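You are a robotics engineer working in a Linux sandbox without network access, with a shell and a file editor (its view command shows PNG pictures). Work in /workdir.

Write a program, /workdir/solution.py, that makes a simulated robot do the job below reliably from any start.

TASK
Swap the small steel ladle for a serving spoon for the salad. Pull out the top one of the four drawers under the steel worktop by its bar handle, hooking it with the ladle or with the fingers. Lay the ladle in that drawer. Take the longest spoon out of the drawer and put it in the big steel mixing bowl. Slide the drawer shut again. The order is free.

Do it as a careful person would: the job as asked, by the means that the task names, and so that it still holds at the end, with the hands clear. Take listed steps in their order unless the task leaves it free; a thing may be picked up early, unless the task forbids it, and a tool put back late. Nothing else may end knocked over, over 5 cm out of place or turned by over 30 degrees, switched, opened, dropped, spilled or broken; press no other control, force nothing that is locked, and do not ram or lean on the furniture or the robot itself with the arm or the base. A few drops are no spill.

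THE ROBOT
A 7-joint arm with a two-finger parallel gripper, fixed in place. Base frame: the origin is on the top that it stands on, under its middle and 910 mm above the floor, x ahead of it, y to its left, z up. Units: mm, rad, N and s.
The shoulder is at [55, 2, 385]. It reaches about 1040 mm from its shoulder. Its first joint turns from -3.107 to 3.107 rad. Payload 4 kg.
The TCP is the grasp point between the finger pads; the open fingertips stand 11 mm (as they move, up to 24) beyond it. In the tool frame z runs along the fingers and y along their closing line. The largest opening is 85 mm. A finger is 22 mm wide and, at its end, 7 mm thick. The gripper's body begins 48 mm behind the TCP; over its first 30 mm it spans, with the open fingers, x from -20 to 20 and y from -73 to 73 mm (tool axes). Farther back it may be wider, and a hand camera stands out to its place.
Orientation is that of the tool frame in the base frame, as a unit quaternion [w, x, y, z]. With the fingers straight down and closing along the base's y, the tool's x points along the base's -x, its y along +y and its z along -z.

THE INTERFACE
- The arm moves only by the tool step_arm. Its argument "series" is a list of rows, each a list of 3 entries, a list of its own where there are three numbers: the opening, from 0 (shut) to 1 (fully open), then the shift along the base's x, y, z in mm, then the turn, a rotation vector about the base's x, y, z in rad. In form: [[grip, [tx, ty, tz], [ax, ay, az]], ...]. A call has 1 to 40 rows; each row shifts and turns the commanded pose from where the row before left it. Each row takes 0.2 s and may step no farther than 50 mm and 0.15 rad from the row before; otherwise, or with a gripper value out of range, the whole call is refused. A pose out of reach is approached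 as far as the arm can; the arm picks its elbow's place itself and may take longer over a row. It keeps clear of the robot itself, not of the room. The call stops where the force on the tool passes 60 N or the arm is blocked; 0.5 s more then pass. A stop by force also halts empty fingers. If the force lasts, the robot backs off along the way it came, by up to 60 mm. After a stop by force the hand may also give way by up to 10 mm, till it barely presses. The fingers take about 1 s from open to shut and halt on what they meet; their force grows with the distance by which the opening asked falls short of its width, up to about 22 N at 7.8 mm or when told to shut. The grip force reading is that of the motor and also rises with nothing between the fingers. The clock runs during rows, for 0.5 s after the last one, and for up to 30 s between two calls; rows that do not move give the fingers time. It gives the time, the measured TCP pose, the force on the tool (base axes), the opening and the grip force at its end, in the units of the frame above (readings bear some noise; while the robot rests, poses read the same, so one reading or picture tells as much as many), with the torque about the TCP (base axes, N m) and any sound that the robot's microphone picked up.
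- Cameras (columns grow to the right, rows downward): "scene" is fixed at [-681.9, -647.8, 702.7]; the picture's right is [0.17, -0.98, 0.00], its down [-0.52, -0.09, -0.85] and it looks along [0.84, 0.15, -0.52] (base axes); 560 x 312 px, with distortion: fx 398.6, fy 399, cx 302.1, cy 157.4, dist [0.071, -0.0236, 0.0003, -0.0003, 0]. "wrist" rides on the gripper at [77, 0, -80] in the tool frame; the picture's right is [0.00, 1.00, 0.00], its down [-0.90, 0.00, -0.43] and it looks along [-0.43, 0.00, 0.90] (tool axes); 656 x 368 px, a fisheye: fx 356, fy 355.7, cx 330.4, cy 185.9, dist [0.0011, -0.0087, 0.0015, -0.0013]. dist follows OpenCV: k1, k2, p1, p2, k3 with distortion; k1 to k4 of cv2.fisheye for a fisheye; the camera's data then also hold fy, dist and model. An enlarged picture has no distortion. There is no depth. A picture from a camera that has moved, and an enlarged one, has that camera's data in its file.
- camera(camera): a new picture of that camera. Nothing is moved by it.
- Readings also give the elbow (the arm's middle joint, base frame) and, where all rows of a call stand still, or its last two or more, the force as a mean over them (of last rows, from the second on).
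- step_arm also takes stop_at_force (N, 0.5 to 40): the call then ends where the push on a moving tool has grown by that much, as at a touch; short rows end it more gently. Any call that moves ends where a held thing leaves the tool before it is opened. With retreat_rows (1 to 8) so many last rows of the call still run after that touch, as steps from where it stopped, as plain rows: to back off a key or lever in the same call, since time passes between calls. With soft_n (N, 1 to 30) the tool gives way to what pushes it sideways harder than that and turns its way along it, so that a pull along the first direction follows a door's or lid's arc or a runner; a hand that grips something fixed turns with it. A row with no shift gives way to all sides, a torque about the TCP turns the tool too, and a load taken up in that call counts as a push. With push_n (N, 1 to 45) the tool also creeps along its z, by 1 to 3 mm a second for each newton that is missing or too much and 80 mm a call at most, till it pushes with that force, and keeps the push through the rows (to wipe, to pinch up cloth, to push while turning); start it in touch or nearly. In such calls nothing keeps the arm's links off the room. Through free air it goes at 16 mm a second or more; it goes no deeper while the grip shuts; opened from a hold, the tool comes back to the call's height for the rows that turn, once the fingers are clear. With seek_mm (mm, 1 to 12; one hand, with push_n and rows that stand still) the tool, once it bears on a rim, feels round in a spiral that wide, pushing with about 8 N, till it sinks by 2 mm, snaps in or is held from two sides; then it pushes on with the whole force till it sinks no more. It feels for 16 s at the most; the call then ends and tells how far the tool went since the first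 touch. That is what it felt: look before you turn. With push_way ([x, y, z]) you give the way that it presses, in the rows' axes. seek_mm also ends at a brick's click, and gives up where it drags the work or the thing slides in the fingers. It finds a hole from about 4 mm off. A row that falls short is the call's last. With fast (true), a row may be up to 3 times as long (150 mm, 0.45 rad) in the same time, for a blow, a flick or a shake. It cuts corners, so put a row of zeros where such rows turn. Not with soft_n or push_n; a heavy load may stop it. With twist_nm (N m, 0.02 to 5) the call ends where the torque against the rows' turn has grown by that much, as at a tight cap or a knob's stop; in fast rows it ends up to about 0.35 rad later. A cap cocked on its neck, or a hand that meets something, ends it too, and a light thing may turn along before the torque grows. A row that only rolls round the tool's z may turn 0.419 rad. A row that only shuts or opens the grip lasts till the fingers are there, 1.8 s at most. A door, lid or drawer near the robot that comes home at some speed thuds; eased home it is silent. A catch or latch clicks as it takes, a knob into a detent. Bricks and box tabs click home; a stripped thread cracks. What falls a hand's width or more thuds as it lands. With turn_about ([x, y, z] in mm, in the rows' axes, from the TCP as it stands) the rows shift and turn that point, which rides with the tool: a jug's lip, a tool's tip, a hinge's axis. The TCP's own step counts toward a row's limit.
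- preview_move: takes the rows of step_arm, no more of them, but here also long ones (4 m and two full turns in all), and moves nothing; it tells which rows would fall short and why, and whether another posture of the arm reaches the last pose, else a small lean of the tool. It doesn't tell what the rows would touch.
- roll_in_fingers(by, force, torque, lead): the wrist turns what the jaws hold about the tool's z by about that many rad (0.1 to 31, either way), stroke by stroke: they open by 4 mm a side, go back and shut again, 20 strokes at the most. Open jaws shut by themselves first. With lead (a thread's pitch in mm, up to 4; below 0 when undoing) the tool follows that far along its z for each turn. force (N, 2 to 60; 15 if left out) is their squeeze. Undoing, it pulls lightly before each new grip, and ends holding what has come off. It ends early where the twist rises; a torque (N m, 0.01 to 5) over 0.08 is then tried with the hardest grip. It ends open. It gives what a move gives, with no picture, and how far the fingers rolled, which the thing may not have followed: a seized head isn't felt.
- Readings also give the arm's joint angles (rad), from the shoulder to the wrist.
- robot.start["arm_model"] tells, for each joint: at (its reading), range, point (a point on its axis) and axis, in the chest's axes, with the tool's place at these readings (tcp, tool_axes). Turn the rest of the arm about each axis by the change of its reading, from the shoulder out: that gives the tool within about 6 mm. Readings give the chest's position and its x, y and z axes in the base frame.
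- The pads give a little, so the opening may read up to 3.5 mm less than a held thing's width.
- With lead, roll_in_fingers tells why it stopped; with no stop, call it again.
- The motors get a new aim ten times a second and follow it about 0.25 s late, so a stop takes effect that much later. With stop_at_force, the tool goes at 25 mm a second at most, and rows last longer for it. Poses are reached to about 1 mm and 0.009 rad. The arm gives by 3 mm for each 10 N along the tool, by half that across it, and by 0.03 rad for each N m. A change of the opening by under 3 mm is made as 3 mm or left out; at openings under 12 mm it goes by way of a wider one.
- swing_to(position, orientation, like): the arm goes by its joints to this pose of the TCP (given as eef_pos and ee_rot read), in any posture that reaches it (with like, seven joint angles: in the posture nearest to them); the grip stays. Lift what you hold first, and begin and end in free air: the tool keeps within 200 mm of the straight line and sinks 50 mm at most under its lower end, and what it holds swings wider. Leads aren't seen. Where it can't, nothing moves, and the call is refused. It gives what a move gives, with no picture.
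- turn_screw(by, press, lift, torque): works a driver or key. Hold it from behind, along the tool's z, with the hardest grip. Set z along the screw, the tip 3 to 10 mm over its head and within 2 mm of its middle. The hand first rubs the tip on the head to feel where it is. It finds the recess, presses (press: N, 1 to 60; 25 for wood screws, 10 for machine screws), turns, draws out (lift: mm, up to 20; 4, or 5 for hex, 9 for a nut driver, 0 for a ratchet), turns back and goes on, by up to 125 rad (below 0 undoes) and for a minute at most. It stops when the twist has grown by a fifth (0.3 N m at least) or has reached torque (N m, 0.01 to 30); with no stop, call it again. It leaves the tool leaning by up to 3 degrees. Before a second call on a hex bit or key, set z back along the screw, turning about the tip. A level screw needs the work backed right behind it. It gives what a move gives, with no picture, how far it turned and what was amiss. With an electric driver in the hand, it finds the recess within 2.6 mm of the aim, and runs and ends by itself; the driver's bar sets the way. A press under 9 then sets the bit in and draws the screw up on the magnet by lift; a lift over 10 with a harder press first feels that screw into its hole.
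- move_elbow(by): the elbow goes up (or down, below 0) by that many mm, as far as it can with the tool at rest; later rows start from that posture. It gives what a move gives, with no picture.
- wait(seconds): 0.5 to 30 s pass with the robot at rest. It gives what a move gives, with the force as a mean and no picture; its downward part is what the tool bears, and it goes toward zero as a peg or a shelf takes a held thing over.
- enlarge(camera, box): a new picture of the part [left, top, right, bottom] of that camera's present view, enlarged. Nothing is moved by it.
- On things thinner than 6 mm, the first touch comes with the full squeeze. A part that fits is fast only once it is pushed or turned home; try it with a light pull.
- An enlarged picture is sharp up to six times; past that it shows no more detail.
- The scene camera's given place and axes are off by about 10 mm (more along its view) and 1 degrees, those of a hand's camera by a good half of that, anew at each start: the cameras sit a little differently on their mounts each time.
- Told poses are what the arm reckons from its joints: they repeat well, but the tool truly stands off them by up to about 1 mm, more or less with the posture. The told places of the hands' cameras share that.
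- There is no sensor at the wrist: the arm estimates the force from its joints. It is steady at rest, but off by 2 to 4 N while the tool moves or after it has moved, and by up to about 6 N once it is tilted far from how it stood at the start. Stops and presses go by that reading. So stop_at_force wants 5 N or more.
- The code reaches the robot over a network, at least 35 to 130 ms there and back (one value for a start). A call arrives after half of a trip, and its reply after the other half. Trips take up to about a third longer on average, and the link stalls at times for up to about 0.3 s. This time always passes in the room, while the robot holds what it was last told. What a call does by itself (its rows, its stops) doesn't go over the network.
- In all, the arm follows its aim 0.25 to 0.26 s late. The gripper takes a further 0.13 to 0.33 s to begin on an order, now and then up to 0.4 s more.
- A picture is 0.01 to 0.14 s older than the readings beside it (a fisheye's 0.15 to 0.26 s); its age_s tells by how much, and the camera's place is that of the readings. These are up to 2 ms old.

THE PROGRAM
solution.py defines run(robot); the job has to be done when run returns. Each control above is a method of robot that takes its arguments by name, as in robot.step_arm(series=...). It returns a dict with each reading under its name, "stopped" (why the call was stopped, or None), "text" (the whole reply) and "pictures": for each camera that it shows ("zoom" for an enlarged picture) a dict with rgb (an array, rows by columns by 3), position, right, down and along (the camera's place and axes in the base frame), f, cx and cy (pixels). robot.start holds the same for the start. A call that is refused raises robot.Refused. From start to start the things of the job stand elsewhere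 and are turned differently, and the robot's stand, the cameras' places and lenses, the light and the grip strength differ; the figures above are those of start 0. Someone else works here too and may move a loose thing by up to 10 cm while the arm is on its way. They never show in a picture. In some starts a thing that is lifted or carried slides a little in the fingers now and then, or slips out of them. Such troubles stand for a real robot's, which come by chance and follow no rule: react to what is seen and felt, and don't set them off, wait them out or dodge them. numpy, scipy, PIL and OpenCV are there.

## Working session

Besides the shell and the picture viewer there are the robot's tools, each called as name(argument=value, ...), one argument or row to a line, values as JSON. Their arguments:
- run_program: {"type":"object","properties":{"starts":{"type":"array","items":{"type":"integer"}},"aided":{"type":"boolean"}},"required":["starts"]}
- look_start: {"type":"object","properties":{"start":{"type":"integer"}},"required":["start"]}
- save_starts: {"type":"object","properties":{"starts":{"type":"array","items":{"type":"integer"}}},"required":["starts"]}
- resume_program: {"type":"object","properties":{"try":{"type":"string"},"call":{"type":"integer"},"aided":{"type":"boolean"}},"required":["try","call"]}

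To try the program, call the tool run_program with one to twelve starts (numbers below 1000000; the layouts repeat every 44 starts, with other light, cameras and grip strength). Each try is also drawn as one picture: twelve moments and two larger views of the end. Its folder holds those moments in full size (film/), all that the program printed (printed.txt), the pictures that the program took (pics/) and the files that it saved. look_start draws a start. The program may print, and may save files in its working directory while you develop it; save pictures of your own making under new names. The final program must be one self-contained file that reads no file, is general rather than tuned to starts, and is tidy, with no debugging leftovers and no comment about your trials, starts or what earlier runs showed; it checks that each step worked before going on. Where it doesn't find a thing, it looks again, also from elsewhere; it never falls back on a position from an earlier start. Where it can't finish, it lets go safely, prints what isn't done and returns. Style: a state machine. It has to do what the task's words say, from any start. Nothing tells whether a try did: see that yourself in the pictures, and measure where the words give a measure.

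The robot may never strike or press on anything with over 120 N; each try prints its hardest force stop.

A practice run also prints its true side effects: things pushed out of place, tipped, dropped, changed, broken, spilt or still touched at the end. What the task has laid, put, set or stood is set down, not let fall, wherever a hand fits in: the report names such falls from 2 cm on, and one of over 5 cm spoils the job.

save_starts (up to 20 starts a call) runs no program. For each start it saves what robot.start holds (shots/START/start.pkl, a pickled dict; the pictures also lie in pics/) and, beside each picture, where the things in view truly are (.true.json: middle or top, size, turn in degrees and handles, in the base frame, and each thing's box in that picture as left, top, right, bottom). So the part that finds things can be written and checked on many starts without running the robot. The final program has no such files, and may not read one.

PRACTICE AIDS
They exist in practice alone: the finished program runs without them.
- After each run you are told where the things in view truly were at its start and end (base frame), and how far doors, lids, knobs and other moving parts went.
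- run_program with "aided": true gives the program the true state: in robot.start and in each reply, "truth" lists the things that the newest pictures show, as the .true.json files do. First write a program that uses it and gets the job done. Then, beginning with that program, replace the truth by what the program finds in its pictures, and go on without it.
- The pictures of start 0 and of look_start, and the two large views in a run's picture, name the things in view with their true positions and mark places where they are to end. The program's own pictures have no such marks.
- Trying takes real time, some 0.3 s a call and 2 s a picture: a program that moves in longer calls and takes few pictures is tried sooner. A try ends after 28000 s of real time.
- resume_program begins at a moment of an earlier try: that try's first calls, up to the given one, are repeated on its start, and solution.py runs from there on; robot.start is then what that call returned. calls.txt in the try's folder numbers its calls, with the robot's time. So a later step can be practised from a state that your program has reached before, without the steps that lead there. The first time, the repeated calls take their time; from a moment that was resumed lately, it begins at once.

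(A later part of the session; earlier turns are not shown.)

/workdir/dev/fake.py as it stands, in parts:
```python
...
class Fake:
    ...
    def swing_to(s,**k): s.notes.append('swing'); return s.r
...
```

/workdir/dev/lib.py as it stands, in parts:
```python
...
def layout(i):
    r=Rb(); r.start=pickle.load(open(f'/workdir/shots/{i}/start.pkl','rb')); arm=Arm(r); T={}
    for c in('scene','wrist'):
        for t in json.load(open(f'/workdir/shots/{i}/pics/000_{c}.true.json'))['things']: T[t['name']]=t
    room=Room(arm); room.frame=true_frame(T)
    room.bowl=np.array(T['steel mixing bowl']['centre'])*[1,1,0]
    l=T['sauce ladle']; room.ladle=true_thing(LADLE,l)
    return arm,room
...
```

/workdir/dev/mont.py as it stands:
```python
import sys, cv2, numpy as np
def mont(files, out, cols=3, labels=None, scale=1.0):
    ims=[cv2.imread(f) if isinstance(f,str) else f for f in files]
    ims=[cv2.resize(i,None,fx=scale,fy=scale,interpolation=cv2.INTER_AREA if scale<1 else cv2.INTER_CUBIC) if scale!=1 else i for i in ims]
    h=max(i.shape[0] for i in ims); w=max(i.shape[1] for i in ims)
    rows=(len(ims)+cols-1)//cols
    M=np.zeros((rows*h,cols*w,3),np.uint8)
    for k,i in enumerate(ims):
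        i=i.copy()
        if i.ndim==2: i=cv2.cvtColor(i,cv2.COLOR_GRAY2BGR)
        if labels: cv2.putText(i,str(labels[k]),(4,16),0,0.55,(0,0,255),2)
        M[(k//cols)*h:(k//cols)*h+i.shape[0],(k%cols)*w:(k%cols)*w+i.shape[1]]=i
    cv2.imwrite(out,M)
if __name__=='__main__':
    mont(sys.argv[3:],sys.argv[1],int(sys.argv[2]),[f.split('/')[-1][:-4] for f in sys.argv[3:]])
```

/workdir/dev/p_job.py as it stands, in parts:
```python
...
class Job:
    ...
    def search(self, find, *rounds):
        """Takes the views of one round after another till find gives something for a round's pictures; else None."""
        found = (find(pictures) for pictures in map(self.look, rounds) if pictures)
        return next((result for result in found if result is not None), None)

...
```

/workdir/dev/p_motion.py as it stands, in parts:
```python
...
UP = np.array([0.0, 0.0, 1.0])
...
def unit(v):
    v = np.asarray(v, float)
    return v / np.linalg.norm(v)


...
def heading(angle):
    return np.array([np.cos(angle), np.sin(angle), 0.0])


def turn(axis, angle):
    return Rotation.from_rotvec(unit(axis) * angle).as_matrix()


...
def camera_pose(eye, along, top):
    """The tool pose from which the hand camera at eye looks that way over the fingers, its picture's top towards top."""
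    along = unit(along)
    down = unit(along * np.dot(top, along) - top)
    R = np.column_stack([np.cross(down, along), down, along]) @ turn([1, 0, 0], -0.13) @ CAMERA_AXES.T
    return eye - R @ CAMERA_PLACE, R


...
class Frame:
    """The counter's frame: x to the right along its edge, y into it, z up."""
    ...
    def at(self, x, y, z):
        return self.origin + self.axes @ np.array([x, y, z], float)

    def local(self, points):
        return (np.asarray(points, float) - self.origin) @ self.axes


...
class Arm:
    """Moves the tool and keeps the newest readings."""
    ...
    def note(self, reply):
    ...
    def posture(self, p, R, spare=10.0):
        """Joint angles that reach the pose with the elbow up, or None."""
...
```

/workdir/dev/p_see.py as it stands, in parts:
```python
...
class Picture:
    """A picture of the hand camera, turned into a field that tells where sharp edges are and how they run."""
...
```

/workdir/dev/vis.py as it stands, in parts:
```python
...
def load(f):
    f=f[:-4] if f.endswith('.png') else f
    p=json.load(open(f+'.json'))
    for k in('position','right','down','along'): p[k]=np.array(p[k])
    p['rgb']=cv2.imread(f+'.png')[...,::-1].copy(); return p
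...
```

```bash
cd /workdir; grep -E "^(6[67]|68|8[578]|9[019]|10[0-9]) " runs/022_start117/spy.txt | cut -c1-600; ls runs/022_start117 runs/022_start117/film
```

```text
66 take_spoon enlarge {'camera': 'wrist', 'box': [144, 0, 512, 368]} pic 14
67 take_spoon step_arm {'n': 27, 'd': [50.0, 93.0, -216.0], 'g': 1.0} -> t155.5 [804.9, -157.5, -6.7] F[-1.2, 1.1, 0.7] o84.8 q[-0.41, 1.34, -0.39, 1.09, 0.82, 0.34, 1.14] ['mean force: [-0.86, 0.38, 0.79]']
68 take_spoon swing_to {'position': [804.07, -157.67, -6.41], 'orientation': [0.18, 0.72, 0.65, 0.16], 'like': [-0.23, 1.29, 0.0, 1.11, -0.23, 0.26, 1.9]} -> t159.2 [804.3, -157.0, -6.7] F[0.0, -0.6, 1.9] o84.8 q[-0.24, 1.3, -0.03, 1.11, -0.13, 0.25, 1.82] []
85 take_spoon step_arm {'n': 22, 'd': [73.0, 76.0, -216.0], 'g': 1.0} -> t194.3 [794.6, -252.4, -5.9] F[-1.0, 0.8, -0.1] o84.8 q[-0.21, 1.36, 0.42, 1.01, -1.07, 0.52, -0.58] ['mean force: [-0.97, 0.59, 0.26]']
87 take_spoon enlarge {'camera': 'wrist', 'box': [144, 0, 512, 368]} pic 20
88 take_spoon step_arm {'n': 30, 'd': [5.0, 41.0, -1.0], 'g': 1.0} -> t203.0 [800.6, -210.1, -6.5] F[-1.7, -0.5, 1.8] o84.8 q[-0.37, 1.32, -0.12, 1.04, -0.05, 0.3, 1.87] ['mean force: [-1.64, -0.36, 1.77]']
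90 take_spoon step_arm {'n': 5, 'd': [32.0, -5.0, -62.0], 'g': 0.42} -> t206.2 [831.8, -215.4, -68.3] F[-1.9, 0.0, 1.0] o36.0 q[-0.34, 1.51, -0.07, 0.77, -0.11, 0.38, 1.91] ['mean force: [-1.41, -0.16, 0.57]']
91 take_spoon step_arm {'stop_at_force': 8.0, 'n': 14, 'd': [28.0, -2.0, -51.0], 'g': 0.42} -> t209.5 [860.1, -217.6, -117.7] F[-0.7, -1.6, 1.9] o36.0 q[-0.31, 1.74, -0.05, 0.36, -0.1, 0.57, 1.87] ['mean force: [-1.02, -1.42, 1.58]']
99 take_spoon step_arm {'n': 6, 'd': [-1.0, 0.0, 32.0], 'g': 0.0} -> t219.6 [859.1, -216.9, -89.4] F[-0.8, 0.5, -1.0] o3.3 q[-0.31, 1.66, -0.06, 0.48, -0.1, 0.54, 1.87] ['mean force: [-0.94, -0.21, -0.13]']
100 take_spoon step_arm {'n': 15, 'd': [2.0, -41.0, 259.0], 'g': 0.0} -> t223.2 [861.2, -257.7, 170.0] F[-1.2, -1.5, 0.6] o3.3 q[-0.21, 1.17, 0.16, 0.78, 0.01, 0.65, 1.76] ['mean force: [-1.46, -0.26, 0.76]']
101 put_spoon step_arm {'n': 22, 'd': [-313.0, 302.0, 63.0], 'g': 0.0} -> t227.8 [574.3, 13.1, 228.9] F[-1.2, 2.2, -1.6] o3.3 q[1.13, 0.92, 1.12, 2.02, -0.34, 0.26, -0.17] ['the forearm leant on something, up to 61 N', 'hardest press of base, trunk or arm so far: 55 N', 'stops so far: 1', 'stopped in row 20: the arm was blocked (forearm on something outside); the commanded pose is now the measured one']
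102 put_spoon swing_to {'position': [548.37, 44.47, 232.58], 'orientation': [0.23, 0.92, -0.08, 0.32], 'like': [0.54, 0.6, 0.0, 2.1, 1.45, 0.76, -1.98]} -> t232.0 [480.3, -40.4, 182.5] F[-0.7, 0.9, 1.0] o3.3 q[1.11, 0.92, 0.99, 2.28, 0.42, 0.08, -1.18] ['the forearm leant on something, up to 79 N', 'hardest press of base, trunk or arm so far: 79 N', 'stops so far: 2', 'stopped: the arm was blocked (forearm on something outside); the commanded pose is now the measured one']
103 put_spoon step_arm {'n': 5, 'd': [68.0, 85.0, 50.0], 'g': 0.0} -> t233.6 [547.7, 43.9, 233.0] F[-2.7, 0.3, -0.4] o3.3 q[1.21, 0.81, 1.01, 2.13, 0.45, 0.17, -1.11] ['mean force: [-2.01, 0.53, 0.18]', 'the forearm leant on something, up to 10 N', 'hardest press of base, trunk or arm so far: 79 N', 'stops so far: 2']
104 put_spoon wait {'seconds': 0.5} -> t234.7 [547.6, 43.7, 233.0] F[-2.7, 0.4, -0.2] o3.3 q[1.21, 0.81, 1.01, 2.13, 0.45, 0.17, -1.11] ['mean force: [-2.65, 0.31, -0.22]', 'hardest press of base, trunk or arm so far: 79 N', 'stops so far: 2']
105 put_spoon camera {'camera': 'wrist'} pic 21
106 put_spoon step_arm {'n': 4, 'd': [1.0, 1.0, -40.0], 'g': 0.0} -> t236.0 [551.2, 48.6, 209.0] F[-1.6, 1.1, 2.5] o3.3 q[1.19, 0.88, 0.99, 2.14, 0.42, 0.09, -1.14] ['the forearm leant on something, up to 137 N', 'hardest press of base, trunk or arm so far: 134 N', 'stops so far: 3', 'stopped in row 3: the arm was blocked (forearm on something outside); the commanded pose is now the measured one']
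107 put_spoon step_arm {'n': 3, 'd': [-3.0, -4.0, -16.0], 'g': 0.0} -> t237.0 [552.4, 54.3, 204.5] F[-2.1, 0.2, 0.3] o3.3 q[1.19, 0.88, 0.98, 2.14, 0.41, 0.09, -1.14] ['mean force: [-1.29, -0.26, -0.61]', 'the forearm leant on something, up to 119 N', 'hardest press of base, trunk or arm so far: 134 N', 'stops so far: 4', 'stopped in row 3: the arm was blocked (forearm on something outside); the commanded pose is now the measured one']
108 put_spoon step_arm {'n': 20, 'd': [308.0, -312.0, -4.0], 'g': 0.0} -> t241.9 [859.5, -259.2, 199.0] F[-1.0, 0.3, -0.2] o3.3 q[-0.4, 1.17, -0.44, 0.76, 0.75, 0.77, 1.44] ['mean force: [-1.23, 0.3, 0.68]', 'the forearm leant on something, up to 61 N', 'hardest press of base, trunk or arm so far: 134 N', 'stops so far: 4']
109 put_spoon step_arm {'n': 4, 'd': [1.0, 2.0, -29.0], 'g': 0.0} -> t243.3 [861.2, -257.5, 170.3] F[-1.3, 0.3, -0.3] o3.3 q[-0.39, 1.21, -0.42, 0.77, 0.76, 0.73, 1.42] ['mean force: [-1.34, 0.52, 0.03]', 'hardest press of base, trunk or arm so far: 134 N', 'stops so far: 4']
runs/022_start117:
calls.txt
film
film.png
finds.pkl
pics
printed.txt
solution.py
spy.txt

runs/022_start117/film:
00_0s.png
01_26s.png
02_51s.png
03_82s.png
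04_109s.png
05_141s.png
06_174s.png
07_216s.png
08_277s.png
09_348s.png
10_410s.png
11_489s.png
```

```bash
cd /workdir; grep -l "leant" runs/*/spy.txt | while read f; do echo $f $(grep -c leant $f) $(grep -o "hardest press[^']*" $f | tail -1); done; grep -l swing_to runs/02*/spy.txt | while read f; do echo $f $(grep swing_to $f | cut -d' ' -f1,2 | tr '\n' ' '); done
```

```text
runs/014_start25/spy.txt 1 hardest press of base, trunk or arm so far: 65 N
runs/022_start117/spy.txt 6 hardest press of base, trunk or arm so far: 134 N
runs/020_start45/spy.txt 53 take_spoon
runs/020_start46/spy.txt 53 take_spoon 69 put_spoon
runs/020_start68/spy.txt 29 unlatch 54 take_spoon 76 put_spoon 291 take_ladle
runs/020_start72/spy.txt 54 take_spoon 70 put_spoon 126 take_ladle 140 take_ladle 144 take_ladle 151 take_ladle 165 take_ladle 169 take_ladle 176 take_ladle 190 take_ladle 194 take_ladle 201 take_ladle 206 shut_drawer 218 shut_drawer
runs/020_start74/spy.txt 122 withdraw
runs/020_start87/spy.txt 53 take_spoon 69 put_spoon 244 take_ladle 267 take_ladle
runs/021_start100/spy.txt 17 find_things 27 unlatch 61 take_spoon 72 put_spoon 105 take_ladle
runs/021_start101/spy.txt 26 unlatch 52 take_spoon 69 put_spoon
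runs/021_start102/spy.txt 26 unlatch 59 take_spoon 71 put_spoon 130 take_ladle 156 take_ladle 182 take_ladle 208 take_ladle 234 take_ladle 250 shut_drawer
runs/021_start103/spy.txt 26 unlatch 58 take_spoon 69 put_spoon
runs/021_start104/spy.txt 134 take_ladle
runs/021_start105/spy.txt 26 unlatch 49 draw_out 68 put_spoon 98 lay_ladle 111 shut_drawer
runs/021_start91/spy.txt 51 take_spoon 68 put_spoon
runs/021_start94/spy.txt 26 unlatch 52 take_spoon 69 put_spoon 94 take_ladle 105 lay_ladle
runs/021_start96/spy.txt 48 draw_out 73 put_spoon 94 take_ladle
runs/021_start98/spy.txt 26 unlatch 52 take_spoon 69 put_spoon
runs/021_start99/spy.txt 26 unlatch 52 take_spoon
runs/022_start107/spy.txt 38 find_things 48 unlatch 90 take_spoon
runs/022_start109/spy.txt 75 take_spoon 147 take_ladle 189 take_ladle 227 take_ladle 272 take_ladle 317 take_ladle 355 take_ladle
runs/022_start114/spy.txt 14 survey 77 put_spoon
runs/022_start117/spy.txt 29 unlatch 52 draw_out 68 take_spoon 102 put_spoon 178 take_ladle 196 lay_ladle 209 shut_drawer
runs/022_start119/spy.txt 66 take_spoon 77 put_spoon
runs/022_start120/spy.txt 87 take_spoon 95 put_spoon
runs/022_start121/spy.txt 29 unlatch
runs/022_start122/spy.txt 14 survey
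runs/022_start123/spy.txt 29 unlatch
runs/022_start124/spy.txt 51 draw_out 78 put_spoon
```

View /workdir/runs/022_start117/film.png

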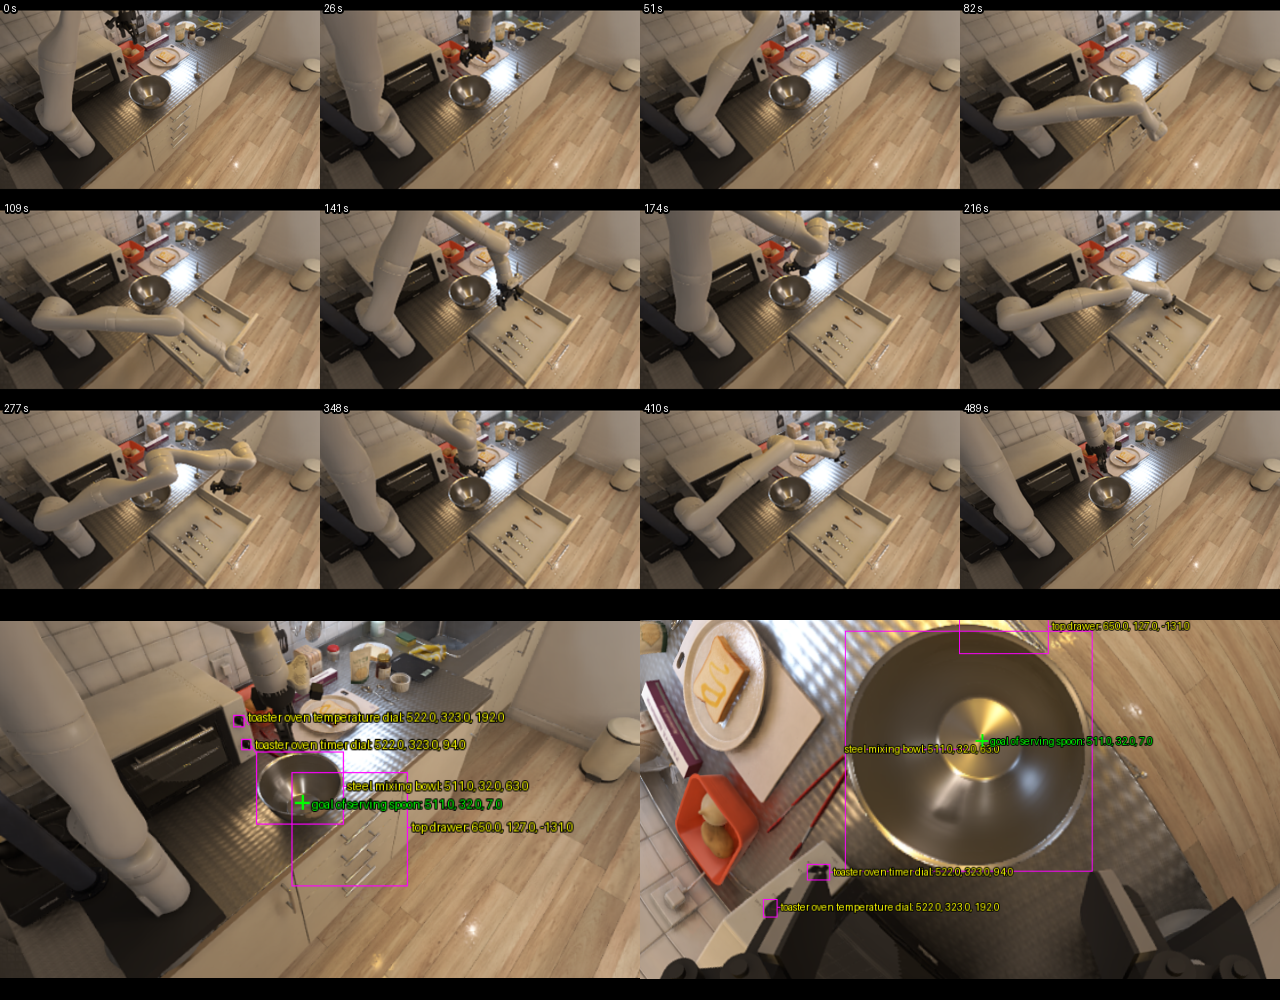

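```bash
cd /workdir; grep leant runs/014_start25/spy.txt | cut -c1-500; python - <<'E'
import pickle,numpy as np
s=pickle.load(open('/workdir/shots/29/start.pkl','rb')); print(s.keys()); 
for k,v in s['arm_model'].items(): print(k,v)
E
python - <<'E'
import json
for c in('scene','wrist'):
  for t in json.load(open(f'/workdir/shots/29/pics/000_{c}.true.json'))['things']: print(c,t['name'],t.get('centre'),t.get('size'),t.get('yaw'))
E
```

```text
14 step_arm {'stop_at_force': 10, 'n': 24, 'd': [0.0, 71.0, -0.0], 'g': 0.0} -> t30.4 [481.6, -143.6, -198.9] F[-0.7, 3.0, 2.4] o0.0 q[-0.26, 1.48, 0.06, 1.61, -0.62, 0.05, -0.71] ['the wrist leant on something, up to 66 N', 'hardest press of base, trunk or arm so far: 65 N', 'stops so far: 1', 'stopped in row 23: the arm was blocked (hand on something outside); the commanded pose is now the measured one']
dict_keys(['stopped', 'text', 'clock', 'eef_pos', 'ee_rot', 'ft_force', 'ft_torque', 'opening', 'finger_force', 'joint angles', 'elbow', 'chest position', 'chest axes', 'pictures', 'arm_model'])
at [0.31905, 0.49428, 0.74718, 1.38003, -0.33126, 1.39365, -2.71783]
range [[-3.05433, 3.05433], [-2.19911, 2.19911], [-3.05433, 3.05433], [0.03491, 2.53073], [-3.05433, 3.05433], [-2.04204, 2.04204], [-3.05433, 3.05433]]
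point [[60.0, 0.0, -128.3], [61.7, -5.1, 0.0], [158.4, 20.1, 185.2], [255.4, 57.1, 368.4], [444.4, -22.0, 329.9], [539.5, -64.9, 311.4], [539.6, -65.2, 143.9]]
axis [[0.0, 0.0, 1.0], [-0.3137, 0.9495, 0.0], [-0.4504, -0.1488, -0.8803], [0.3379, 0.8843, -0.3224], [-0.8968, 0.4064, 0.1748], [0.4124, 0.911, -0.0022], [-0.0004, 0.0026, 1.0]]
slides [False, False, False, False, False, False, False]
tcp [539.7, -65.5, 1.9]
tool_axes [[-1.0, 0.0013, -0.0004], [0.0013, 1.0, -0.0026], [0.0004, -0.0026, -1.0]]
scene top drawer [650.0, 127.0, -131.0] None None
scene sauce ladle [965.0, 9.0, 30.0] [201.0, 56.0, 59.0] -140.0
scene steel mixing bowl [520.0, 40.0, 63.0] [260.0, 256.0, 125.0] 0.0
scene toaster oven temperature dial [522.0, 323.0, 192.0] None None
wrist top drawer [650.0, 127.0, -131.0] None None
wrist sauce ladle [965.0, 9.0, 30.0] [201.0, 56.0, 59.0] -140.0
wrist steel mixing bowl [520.0, 40.0, 63.0] [260.0, 256.0, 125.0] 0.0
wrist toaster oven temperature dial [522.0, 323.0, 192.0] None None
```

```bash
cd /workdir; cat > dev/elb.py <<'E'
exec(open('/workdir/dev/lib.py').read())
import re
def fk(arm,q):
    R=np.eye(3); p=arm.shoulder.copy(); out=[]
    for i,(axis,a) in enumerate(zip([UP,(0,1,0),-UP,(0,1,0),-UP,(0,1,0),-UP],q)):
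        R=R@turn(axis,a)
        if i in(2,4,6): p=p+R[:,2]*{2:arm.upper,4:arm.fore,6:arm.hand}[i]; out.append(p)
    return out
def rows(d):
    for l in open(d+'/spy.txt'):
        m=re.search(r' q(\[[^\]]*\])',l)
        if m and ' wait ' not in l: yield int(l.split()[0]),l.split()[1],l.split()[2],np.array(eval(m.group(1))),l
if __name__=='__main__':
    arm,room=layout(29); F=room.frame; print('shoulder',F.local(arm.shoulder).round())
    for n,s,c,q,l in rows('/workdir/runs/022_start117'):
        if 100<=n<=108: print(n,[F.local(p).round().tolist() for p in fk(arm,q)])
    for d in sorted(glob.glob('/workdir/runs/02[012]_*')):
        arm,room=layout(int(d.split('start')[1])%44); F=room.frame; L=list(rows(d))
        E=np.array([F.local(fk(arm,r[3])[0]) for r in L]); Wr=np.array([F.local(fk(arm,r[3])[1]) for r in L]); i=E[:,1].argmax(); j=np.argmax([abs(r[3][2]) for r in L]); k=Wr[:,1].argmax()
        print(d[-8:],'sh',F.local(arm.shoulder)[:2].round(),'elbow',E[i].round(),L[i][1],'wrist',Wr[k].round(),L[k][1],'q3',L[j][3][2],L[j][1],L[j][0])
E
timeout 500 python dev/elb.py
```

```text
shoulder [-590.  118.  385.]
100 [[-211.0, 37.0, 549.0], [66.0, -58.0, 435.0], [210.0, -141.0, 174.0]]
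101 [[-447.0, 421.0, 640.0], [-231.0, 281.0, 459.0], [-83.0, 123.0, 238.0]]
102 [[-441.0, 418.0, 640.0], [-300.0, 254.0, 412.0], [-177.0, 75.0, 190.0]]
103 [[-482.0, 403.0, 675.0], [-279.0, 302.0, 457.0], [-109.0, 159.0, 242.0]]
106 [[-469.0, 419.0, 653.0], [-278.0, 301.0, 433.0], [-105.0, 163.0, 217.0]]
107 [[-469.0, 419.0, 653.0], [-279.0, 303.0, 431.0], [-107.0, 166.0, 213.0]]
108 [[-233.0, -33.0, 549.0], [67.0, -60.0, 458.0], [213.0, -142.0, 198.0]]
_start44 sh [-608.  161.] elbow [-680.  299.  776.] take_spoon wrist [-524.  310.  676.] take_ladle q3 -0.87 shut_drawer 487
_start45 sh [-608.   76.] elbow [-237.  226.  517.] take_ladle wrist [ 56. 275. 417.] take_ladle q3 1.06 take_spoon 52
_start46 sh [-540.  118.] elbow [-142.  186.  501.] take_ladle wrist [-257.  168.  724.] survey q3 -1.17 put_spoon 68
_start66 sh [-658.  126.] elbow [-252.  193.  473.] take_ladle wrist [-103.  243.  338.] put_spoon q3 -0.65 put_spoon 73
_start68 sh [607. 160.] elbow [332. 260. 687.] take_ladle wrist [529. 307. 675.] take_ladle q3 -0.92 take_spoon 53
_start72 sh [-600.  108.] elbow [-220.  189.  545.] take_ladle wrist [-299.  245.  691.] take_ladle q3 -1.74 take_ladle 150
_start74 sh [-408.   76.] elbow [-539.  145.  779.] find_things wrist [252. 145. 336.] take_ladle q3 -1.01 withdraw 121
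_start87 sh [-607.   76.] elbow [-305.  184.  656.] take_spoon wrist [-486.  251.  670.] take_ladle q3 -1.37 put_spoon 68
start100 sh [490. 118.] elbow [237. 231. 701.] take_ladle wrist [182. 279. 597.] take_ladle q3 -0.98 take_ladle 104
start101 sh [-590.  118.] elbow [-265.  218.  633.] take_spoon wrist [-304.  165.  726.] survey q3 -1.26 put_spoon 68
start102 sh [490. 118.] elbow [230. 260. 684.] take_ladle wrist [-110.  288.  697.] find_things q3 1.32 put_spoon 70
start103 sh [490. 118.] elbow [193. 217. 666.] withdraw wrist [-70. 257. 696.] find_things q3 0.94 put_spoon 68
start104 sh [-558.  160.] elbow [-633.  284.  780.] withdraw wrist [-492.  331.  675.] take_ladle q3 -0.78 put_spoon 66
start105 sh [-557.  126.] elbow [-157.  176.  505.] take_ladle wrist [-82. 132. 463.] put_spoon q3 -1.09 put_spoon 67
_start91 sh [-590.  168.] elbow [-197.  252.  509.] take_ladle wrist [-304.  179.  722.] survey q3 -1.25 put_spoon 67
_start93 sh [-640.  118.] elbow [-240.  158.  510.] take_ladle wrist [-414.  188.  720.] take_spoon q3 -0.65 shut_drawer 164
_start94 sh [-590.  118.] elbow [-236.  320.  489.] take_ladle wrist [ 67. 287. 411.] take_ladle q3 -1.31 put_spoon 67
_start96 sh [-640.  118.] elbow [-264.  230.  537.] take_ladle wrist [-37. 189. 555.] take_ladle q3 -1.14 put_spoon 72
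_start98 sh [590. 118.] elbow [246. 210. 609.] take_spoon wrist [322. 249. 696.] find_things q3 -1.11 take_spoon 51
_start99 sh [590. 118.] elbow [246. 213. 609.] take_spoon wrist [185. 236. 592.] take_ladle q3 -1.11 take_spoon 51
start107 sh [590. 118.] elbow [309. 211. 684.] take_spoon wrist [526. 316. 669.] find_things q3 0.96 unlatch 47
start108 sh [-590.  168.] elbow [-208.  312.  489.] take_ladle wrist [ 97. 362. 448.] take_ladle q3 0.66 take_spoon 85
start109 sh [-607.   76.] elbow [-301.  175.  656.] put_spoon wrist [-485.  246.  669.] take_ladle q3 0.8 take_ladle 146
start114 sh [-590.  118.] elbow [-193.  215.  485.] take_ladle wrist [-450.  248.  717.] take_spoon q3 -0.97 put_spoon 76
start115 sh [-607.  161.] elbow [-228.  205.  561.] take_ladle wrist [-303.  241.  683.] survey q3 -0.7 put_spoon 75
start117 sh [-590.  118.] elbow [-447.  421.  640.] put_spoon wrist [-279.  303.  431.] put_spoon q3 1.12 put_spoon 101
start119 sh [-607.   76.] elbow [-234.  157.  561.] take_ladle wrist [-275.  178.  721.] withdraw q3 -1.15 put_spoon 76
start120 sh [-658.  160.] elbow [-741.  287.  777.] find_things wrist [ -5. 310. 529.] take_ladle q3 -1.19 put_spoon 94
start121 sh [-507.   76.] elbow [-149.  208.  560.] take_ladle wrist [194. 209. 466.] take_ladle q3 0.69 shut_drawer 148
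start122 sh [-608.  161.] elbow [-303.  177.  675.] take_spoon wrist [-300.  232.  686.] survey q3 -0.99 survey 13
start123 sh [490. 118.] elbow [238. 262. 690.] withdraw wrist [-71. 313. 679.] withdraw q3 0.93 unlatch 28
start124 sh [-590.  118.] elbow [-179.  193.  435.] take_ladle wrist [-10. 194. 719.] put_spoon q3 -1.11 put_spoon 76
```

```bash
cd /workdir; cat dev/p_motion.py dev/p_plan.py > solution.py; cat >> solution.py <<'E'
def run(robot):
    T={t['name']:t for t in robot.start['truth']}; d=T['top drawer']; a=np.array(d['axis']); a=heading(np.round(np.arctan2(a[1],a[0])/np.radians(5))*np.radians(5)); F=Frame(np.array(d['handles'][0])-a*d['now'],-a)
    arm=Arm(robot); s=F.local(arm.shoulder); side=-np.sign(s[0])
    for eye,tgt in (((s[0]+side*600,-150,560),(s[0]+side*500,600,600)),((s[0]+side*600,-150,560),(s[0]-side*100,600,600)),((s[0]+side*700,100,520),(s[0]+side*1500,600,560))):
        eye,tgt=F.at(*eye),F.at(*tgt); best=None
        for sp in np.arange(0,6.28,.2):
            al=unit(tgt-eye); p,R=camera_pose(eye,al,turn(al,sp)@UP); q=arm.posture(p,R)
            if q is not None and (best is None or np.cos(sp)>best[0]): best=np.cos(sp),p,R,q
        if best is None: print('no'); continue
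        _,p,R,q=best; x,y,z,w=Rotation.from_matrix(R).as_quat()
        try: o=robot.swing_to(position=p.tolist(),orientation=[w,x,y,z],like=q.tolist()); arm.note(o); robot.wait(seconds=.5); robot.camera(camera='wrist')
        except robot.Refused as e: print(e)
E
```

```text
(no output)
```

run_program(
  starts=[117,98],
  aided=true,
)

```text
start 117: the program ran to its end; ended at 17 s after 3 calls; force stops 0; side effects: none; picture: runs/023_start117/film.png
truly, at the start (base frame, mm): top drawer middle [650.0, 127.0, -131.0], slid to 0.0 (shut 0.0, open 475.0); sauce ladle middle [965.0, 9.0, 30.0], turned -140.0 degrees; steel mixing bowl middle [520.0, 40.0, 63.0], turned 0.0 degrees; toaster oven temperature dial middle [522.0, 323.0, 192.0], turned to 0.0 degrees (shut 0.0, open 270.0); toaster oven timer dial middle [522.0, 323.0, 94.0], turned to 0.0 degrees (shut 0.0, open 270.0); toaster oven door middle [301.0, 337.0, 143.0], turned to -0.0 degrees (shut 0.0, open 88.0); tongs middle [600.0, 301.0, 15.0], turned 91.0 degrees
truly, at the end (base frame, mm): top drawer middle [650.0, 127.0, -131.0], slid to 0.0 (shut 0.0, open 475.0); sauce ladle middle [965.0, 9.0, 30.0], turned -140.0 degrees; steel mixing bowl middle [520.0, 40.0, 63.0], turned 0.0 degrees
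truly, parts that move: top drawer slides from 0 (shut) to 475 (open) mm: 0 at the start, 0 to 0 on the way, 0 at the end; toaster oven temperature dial turns from 0 (shut) to 270 (open) degrees: 0 at the start, 0 to 0 on the way, 0 at the end; toaster oven timer dial turns from 0 (shut) to 270 (open) degrees: 0 at the start, 0 to 0 on the way, 0 at the end; toaster oven door turns from 0 (shut) to 88 (open) degrees: -0 at the start, -0 to -0 on the way, -0 at the end
no
no

start 98: the program ran to its end; ended at 6 s after 3 calls; force stops 0; side effects: none; picture: runs/023_start98/film.png
truly, at the start (base frame, mm): top drawer middle [650.0, -127.0, -131.0], slid to 0.0 (shut 0.0, open 475.0); sauce ladle middle [347.0, 36.0, 30.0], turned 21.0 degrees; steel mixing bowl middle [780.0, -40.0, 63.0], turned 180.0 degrees
truly, at the end (base frame, mm): top drawer middle [650.0, -127.0, -131.0], slid to 0.0 (shut 0.0, open 475.0); sauce ladle middle [347.0, 36.0, 30.0], turned 21.0 degrees; steel mixing bowl middle [780.0, -40.0, 63.0], turned 180.0 degrees
truly, parts that move: top drawer slides from 0 (shut) to 475 (open) mm: 0 at the start, 0 to 0 on the way, 0 at the end
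no
no
```

```bash
cd /workdir; python - <<'E'
import sys,glob; sys.path.insert(0,'dev')
from mont import mont
fs=[sorted(glob.glob(f'runs/023_start{s}/pics/*.png'))[-1] for s in(117,98)]
mont(fs,'dev/m.png',2,scale=1)
E
```

```text
(no output)
```

View /workdir/dev/m.png

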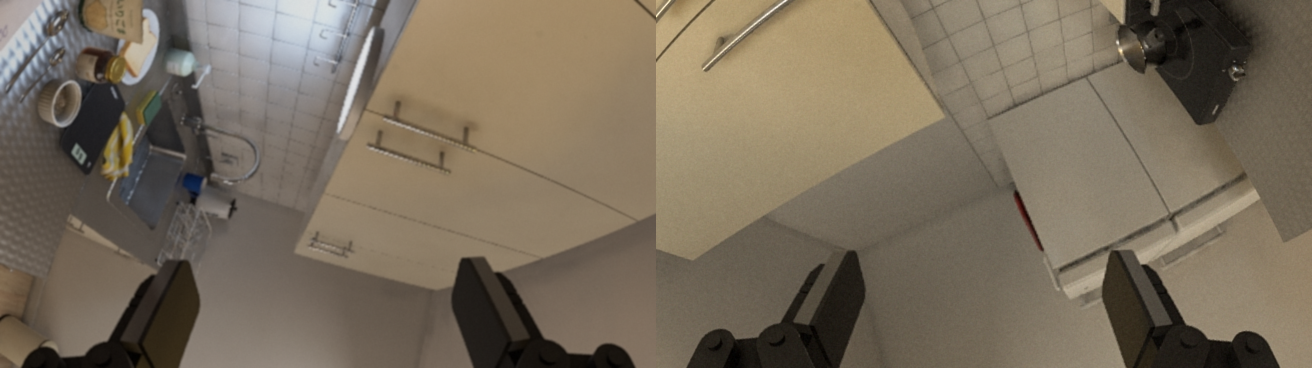

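```bash
cd /workdir; cat > /tmp/a.py <<'E'
exec(open('/workdir/dev/lib.py').read())
from scipy.optimize import least_squares
for s,pts in((117,dict(h1a=(384,119),h1b=(476,150),post1=(397,102),post2=(466,128),h2a=(368,147),h2b=(451,171),b1=(295,251),b2=(367,108),b3=(410,10),top=(634,219))),(98,dict(b=(288,118),c=(215,3)))):
    arm,room=layout(s%44); F=room.frame
    d={k:v for k,v in load(sorted(glob.glob(f'/workdir/runs/023_start{s}/pics/*.png'))[-1]).items() if v is not None}
    p=Picture(d,np.zeros(6),None); e=F.local(p.eye); print('eye',e)
    for k,(u,v) in pts.items():
        r=np.array([(u-d['cx'])/d['f'],(v-d['cy'])/d['fy']]); th=np.linalg.norm(r); w=p.axes@np.array([*(r/th*np.sin(th)),np.cos(th)])@F.axes
        print(k,[ (e+w*(Y-e[1])/w[1]).round().tolist() for Y in(440,470,500)])
E
python /tmp/a.py
```

```text
eye [110.  101.  520.5]
h1a [[548.0, 440.0, 614.0], [587.0, 470.0, 622.0], [626.0, 500.0, 631.0]]
h1b [[539.0, 440.0, 776.0], [577.0, 470.0, 799.0], [615.0, 500.0, 821.0]]
post1 [[499.0, 440.0, 617.0], [534.0, 470.0, 626.0], [568.0, 500.0, 635.0]]
post2 [[497.0, 440.0, 732.0], [532.0, 470.0, 751.0], [566.0, 500.0, 770.0]]
h2a [[641.0, 440.0, 616.0], [688.0, 470.0, 624.0], [735.0, 500.0, 633.0]]
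h2b [[625.0, 440.0, 775.0], [670.0, 470.0, 798.0], [716.0, 500.0, 820.0]]
b1 [[1583.0, 440.0, 585.0], [1714.0, 470.0, 590.0], [1844.0, 500.0, 596.0]]
b2 [[536.0, 440.0, 582.0], [574.0, 470.0, 587.0], [611.0, 500.0, 593.0]]
b3 [[340.0, 440.0, 575.0], [360.0, 470.0, 580.0], [381.0, 500.0, 585.0]]
top [[531.0, 440.0, 1225.0], [568.0, 470.0, 1287.0], [605.0, 500.0, 1350.0]]
eye [-109.59997559   99.39999962  520.5       ]
b [[-541.0, 440.0, 588.0], [-579.0, 470.0, 593.0], [-617.0, 500.0, 599.0]]
c [[-304.0, 440.0, 582.0], [-321.0, 470.0, 588.0], [-338.0, 500.0, 593.0]]
```

```bash
cd /workdir; cat > /tmp/a.py <<'E'
__name__='x'; exec(open('/workdir/dev/elb.py').read())
out=[]
for d in sorted(glob.glob('/workdir/runs/02[0123]_*/spy.txt')):
    L=list(rows(d[:-8]))
    for a,b in zip(L,L[1:]):
        if b[2]=='swing_to' and a[0]==b[0]-1:
            t=[float(re.search(r'-> t([\d.]+)',x[4]).group(1)) for x in(a,b)]; like=np.array(eval(re.search(r"'like': (\[[^\]]*\])",b[4]).group(1)))
            out.append((np.abs(b[3]-a[3]).max().round(2),round(t[1]-t[0],1),np.abs(like-b[3]).max().round(2),int(np.abs(b[3]-a[3]).argmax())))
for o in sorted(out): print(*o,end=' | ')
arm,room=layout(29)
a=np.array([1.13,0.92,1.12,2.02,-0.34,0.26,-0.17]); b=np.array([0.54,0.6,0,2.1,1.45,0.76,-1.98])
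print()
for s in np.linspace(0,1,7): print([p.round().tolist() for p in fk(arm,a+s*(b-a))])
E
python /tmp/a.py; grep -h REFUSED runs/*/spy.txt | cut -c1-400 | head
```

```text
0.74 3.2 0.06 4 | 0.76 2.8 0.06 0 | 0.76 2.9 0.07 4 | 0.79 3.1 0.03 4 | 0.79 3.2 0.02 4 | 0.8 3.3 0.02 4 | 0.81 2.9 0.02 2 | 0.81 3.2 0.01 4 | 0.81 3.2 0.01 4 | 0.82 3.1 0.03 4 | 0.82 3.2 0.01 4 | 0.83 3.2 0.02 4 | 0.85 3.0 0.03 0 | 0.85 3.3 0.03 4 | 0.85 3.3 0.04 4 | 0.86 3.3 0.01 4 | 0.86 3.3 0.03 4 | 0.87 3.3 0.02 2 | 0.87 3.4 0.0 4 | 0.9 3.4 0.02 2 | 0.91 3.4 0.02 2 | 0.92 3.6 0.01 4 | 0.93 3.5 0.03 2 | 0.93 3.5 0.03 4 | 0.94 3.6 0.03 4 | 0.95 3.4 0.04 4 | 0.95 3.7 0.1 4 | 0.96 3.3 0.01 2 | 0.96 3.6 0.02 4 | 0.97 3.4 0.02 2 | 0.97 3.5 0.03 2 | 0.98 3.6 0.02 2 | 0.98 3.6 0.03 4 | 0.98 3.6 0.03 4 | 0.99 3.2 0.01 2 | 1.0 3.3 0.01 2 | 1.0 3.4 0.01 2 | 1.01 4.2 1.03 6 | 1.02 3.8 0.01 4 | 1.02 3.8 0.02 4 | 1.03 3.5 0.06 2 | 1.03 3.7 0.0 4 | 1.03 3.7 0.01 4 | 1.04 3.7 0.02 2 | 1.05 3.4 0.06 2 | 1.05 3.5 0.06 2 | 1.06 3.9 0.02 4 | 1.08 3.9 0.04 2 | 1.09 3.7 0.05 2 | 1.09 3.9 0.01 4 | 1.09 4.0 0.04 4 | 1.09 4.1 0.01 4 | 1.1 3.7 0.05 2 | 1.11 3.7 0.02 2 | 1.12 4.0 0.02 4 | 1.15 4.1 0.01 4 | 1.16 4.1 0.01 4 | 1.17 3.9 0.01 2 | 1.21 3.8 0.02 2 | 1.21 4.0 0.05 2 | 1.22 4.1 0.03 2 | 1.25 4.0 0.06 2 | 1.31 4.4 0.06 2 | 1.44 4.9 0.02 4 | 1.44 5.0 0.03 4 | 1.49 5.3 0.02 4 | 1.54 5.2 0.03 4 | 1.58 5.4 0.03 4 | 1.61 5.4 0.03 4 | 1.62 5.4 0.03 4 | 1.72 5.8 0.02 4 | 1.74 5.9 0.03 4 | 1.78 5.9 0.03 4 | 2.32 7.8 0.02 4 | 
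[[203.0, 303.0, 640.0], [419.0, 163.0, 459.0], [567.0, 5.0, 238.0]]
[[225.0, 275.0, 657.0], [419.0, 160.0, 439.0], [521.0, -0.0, 194.0]]
[[242.0, 246.0, 674.0], [416.0, 162.0, 426.0], [487.0, -4.0, 174.0]]
[[255.0, 215.0, 690.0], [410.0, 167.0, 421.0], [472.0, -6.0, 172.0]]
[[262.0, 183.0, 705.0], [402.0, 174.0, 423.0], [480.0, -3.0, 181.0]]
[[265.0, 152.0, 719.0], [391.0, 182.0, 433.0], [509.0, 13.0, 201.0]]
[[264.0, 122.0, 732.0], [379.0, 191.0, 448.0], [550.0, 47.0, 234.0]]
2 swing_to {'position': [171.59, -326.28, 494.64], 'orientation': [0.13, 0.79, -0.57, 0.18], 'like': [-1.24, -0.25, 0.0, 1.88, -0.0, 1.06, 0.0]} REFUSED it found no way there; nothing moved
72 swing_to {'position': [218.14, -161.47, 399.64], 'orientation': [-0.01, 0.97, 0.05, 0.22], 'like': [-1.43, -0.28, 0.0, 2.21, -0.47, 1.23, 1.69]} REFUSED it found no way there; nothing moved
74 swing_to {'position': [218.14, -161.47, 399.64], 'orientation': [-0.01, 0.97, 0.05, 0.22], 'like': [-1.43, -0.28, 0.0, 2.21, -0.47, 1.23, 1.69]} REFUSED it found no way there; nothing moved
126 take_ladle swing_to {'position': [-57.3, 128.81, 379.88], 'orientation': [-0.08, 0.86, 0.48, 0.14], 'like': [2.87, -0.29, 0.0, 2.23, 0.31, 1.3, -1.95]} REFUSED it found no way there; nothing moved
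140 take_ladle swing_to {'position': [-11.55, 362.62, 399.88], 'orientation': [-0.1, 0.76, 0.63, 0.12], 'like': [1.9, -0.03, 0.0, 1.96, 0.19, 0.94, -0.62]} REFUSED it found no way there; nothing moved
151 take_ladle swing_to {'position': [-57.3, 128.81, 379.88], 'orientation': [-0.08, 0.86, 0.48, 0.14], 'like': [2.87, -0.29, 0.0, 2.23, 0.31, 1.3, -1.95]} REFUSED it found no way there; nothing moved
165 take_ladle swing_to {'position': [-27.18, 368.74, 399.88], 'orientation': [-0.08, 0.86, 0.48, 0.14], 'like': [2.02, 0.06, 0.0, 1.88, 0.3, 1.05, -1.12]} REFUSED it found no way there; nothing moved
176 take_ladle swing_to {'position': [-57.3, 128.81, 379.88], 'orientation': [-0.08, 0.86, 0.48, 0.14], 'like': [2.87, -0.29, 0.0, 2.23, 0.31, 1.3, -1.95]} REFUSED it found no way there; nothing moved
190 take_ladle swing_to {'position': [-11.55, 362.62, 399.88], 'orientation': [-0.1, 0.76, 0.63, 0.12], 'like': [1.9, -0.03, 0.0, 1.96, 0.19, 0.94, -0.62]} REFUSED it found no way there; nothing moved
201 take_ladle swing_to {'position': [-57.3, 128.81, 379.88], 'orientation': [-0.08, 0.86, 0.48, 0.14], 'like': [2.87, -0.29, 0.0, 2.23, 0.31, 1.3, -1.95]} REFUSED it found no way there; nothing moved
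```

```bash
cd /workdir; grep -oh "'stopped[^']*'" runs/02*/spy.txt | sed -E 's/[0-9.]+/N/g' | sort | uniq -c | sort -rn | cut -c1-220; grep -oh "'[a-z][^']*'" runs/02*/spy.txt | grep -v "^'stopped\|mean force" | sed -E 's/-?[0-9.]+/N/g' | sort | uniq -c | sort -rn | cut -c1-200 | head -40
```

```text
      7 'stopped in row N: the held thing left the tool; the commanded pose is now the measured one'
      3 'stopped in row N: the arm was blocked (forearm on something outside); the commanded pose is now the measured one'
      1 'stopped: the arm was blocked (forearm on something outside); the commanded pose is now the measured one'
   3267 'n'
   3267 'g'
   3267 'd'
   1402 'wrist'
   1402 'seconds'
   1402 'camera'
   1205 'box'
    297 'stop_at_force'
     99 'stops so far: N'
     99 'hardest press of base, trunk or arm so far: N N'
     95 'position'
     95 'orientation'
     95 'like'
     32 'heard: click'
      6 'the forearm leant on something, up to N N'
      1 'heard: thud'
```

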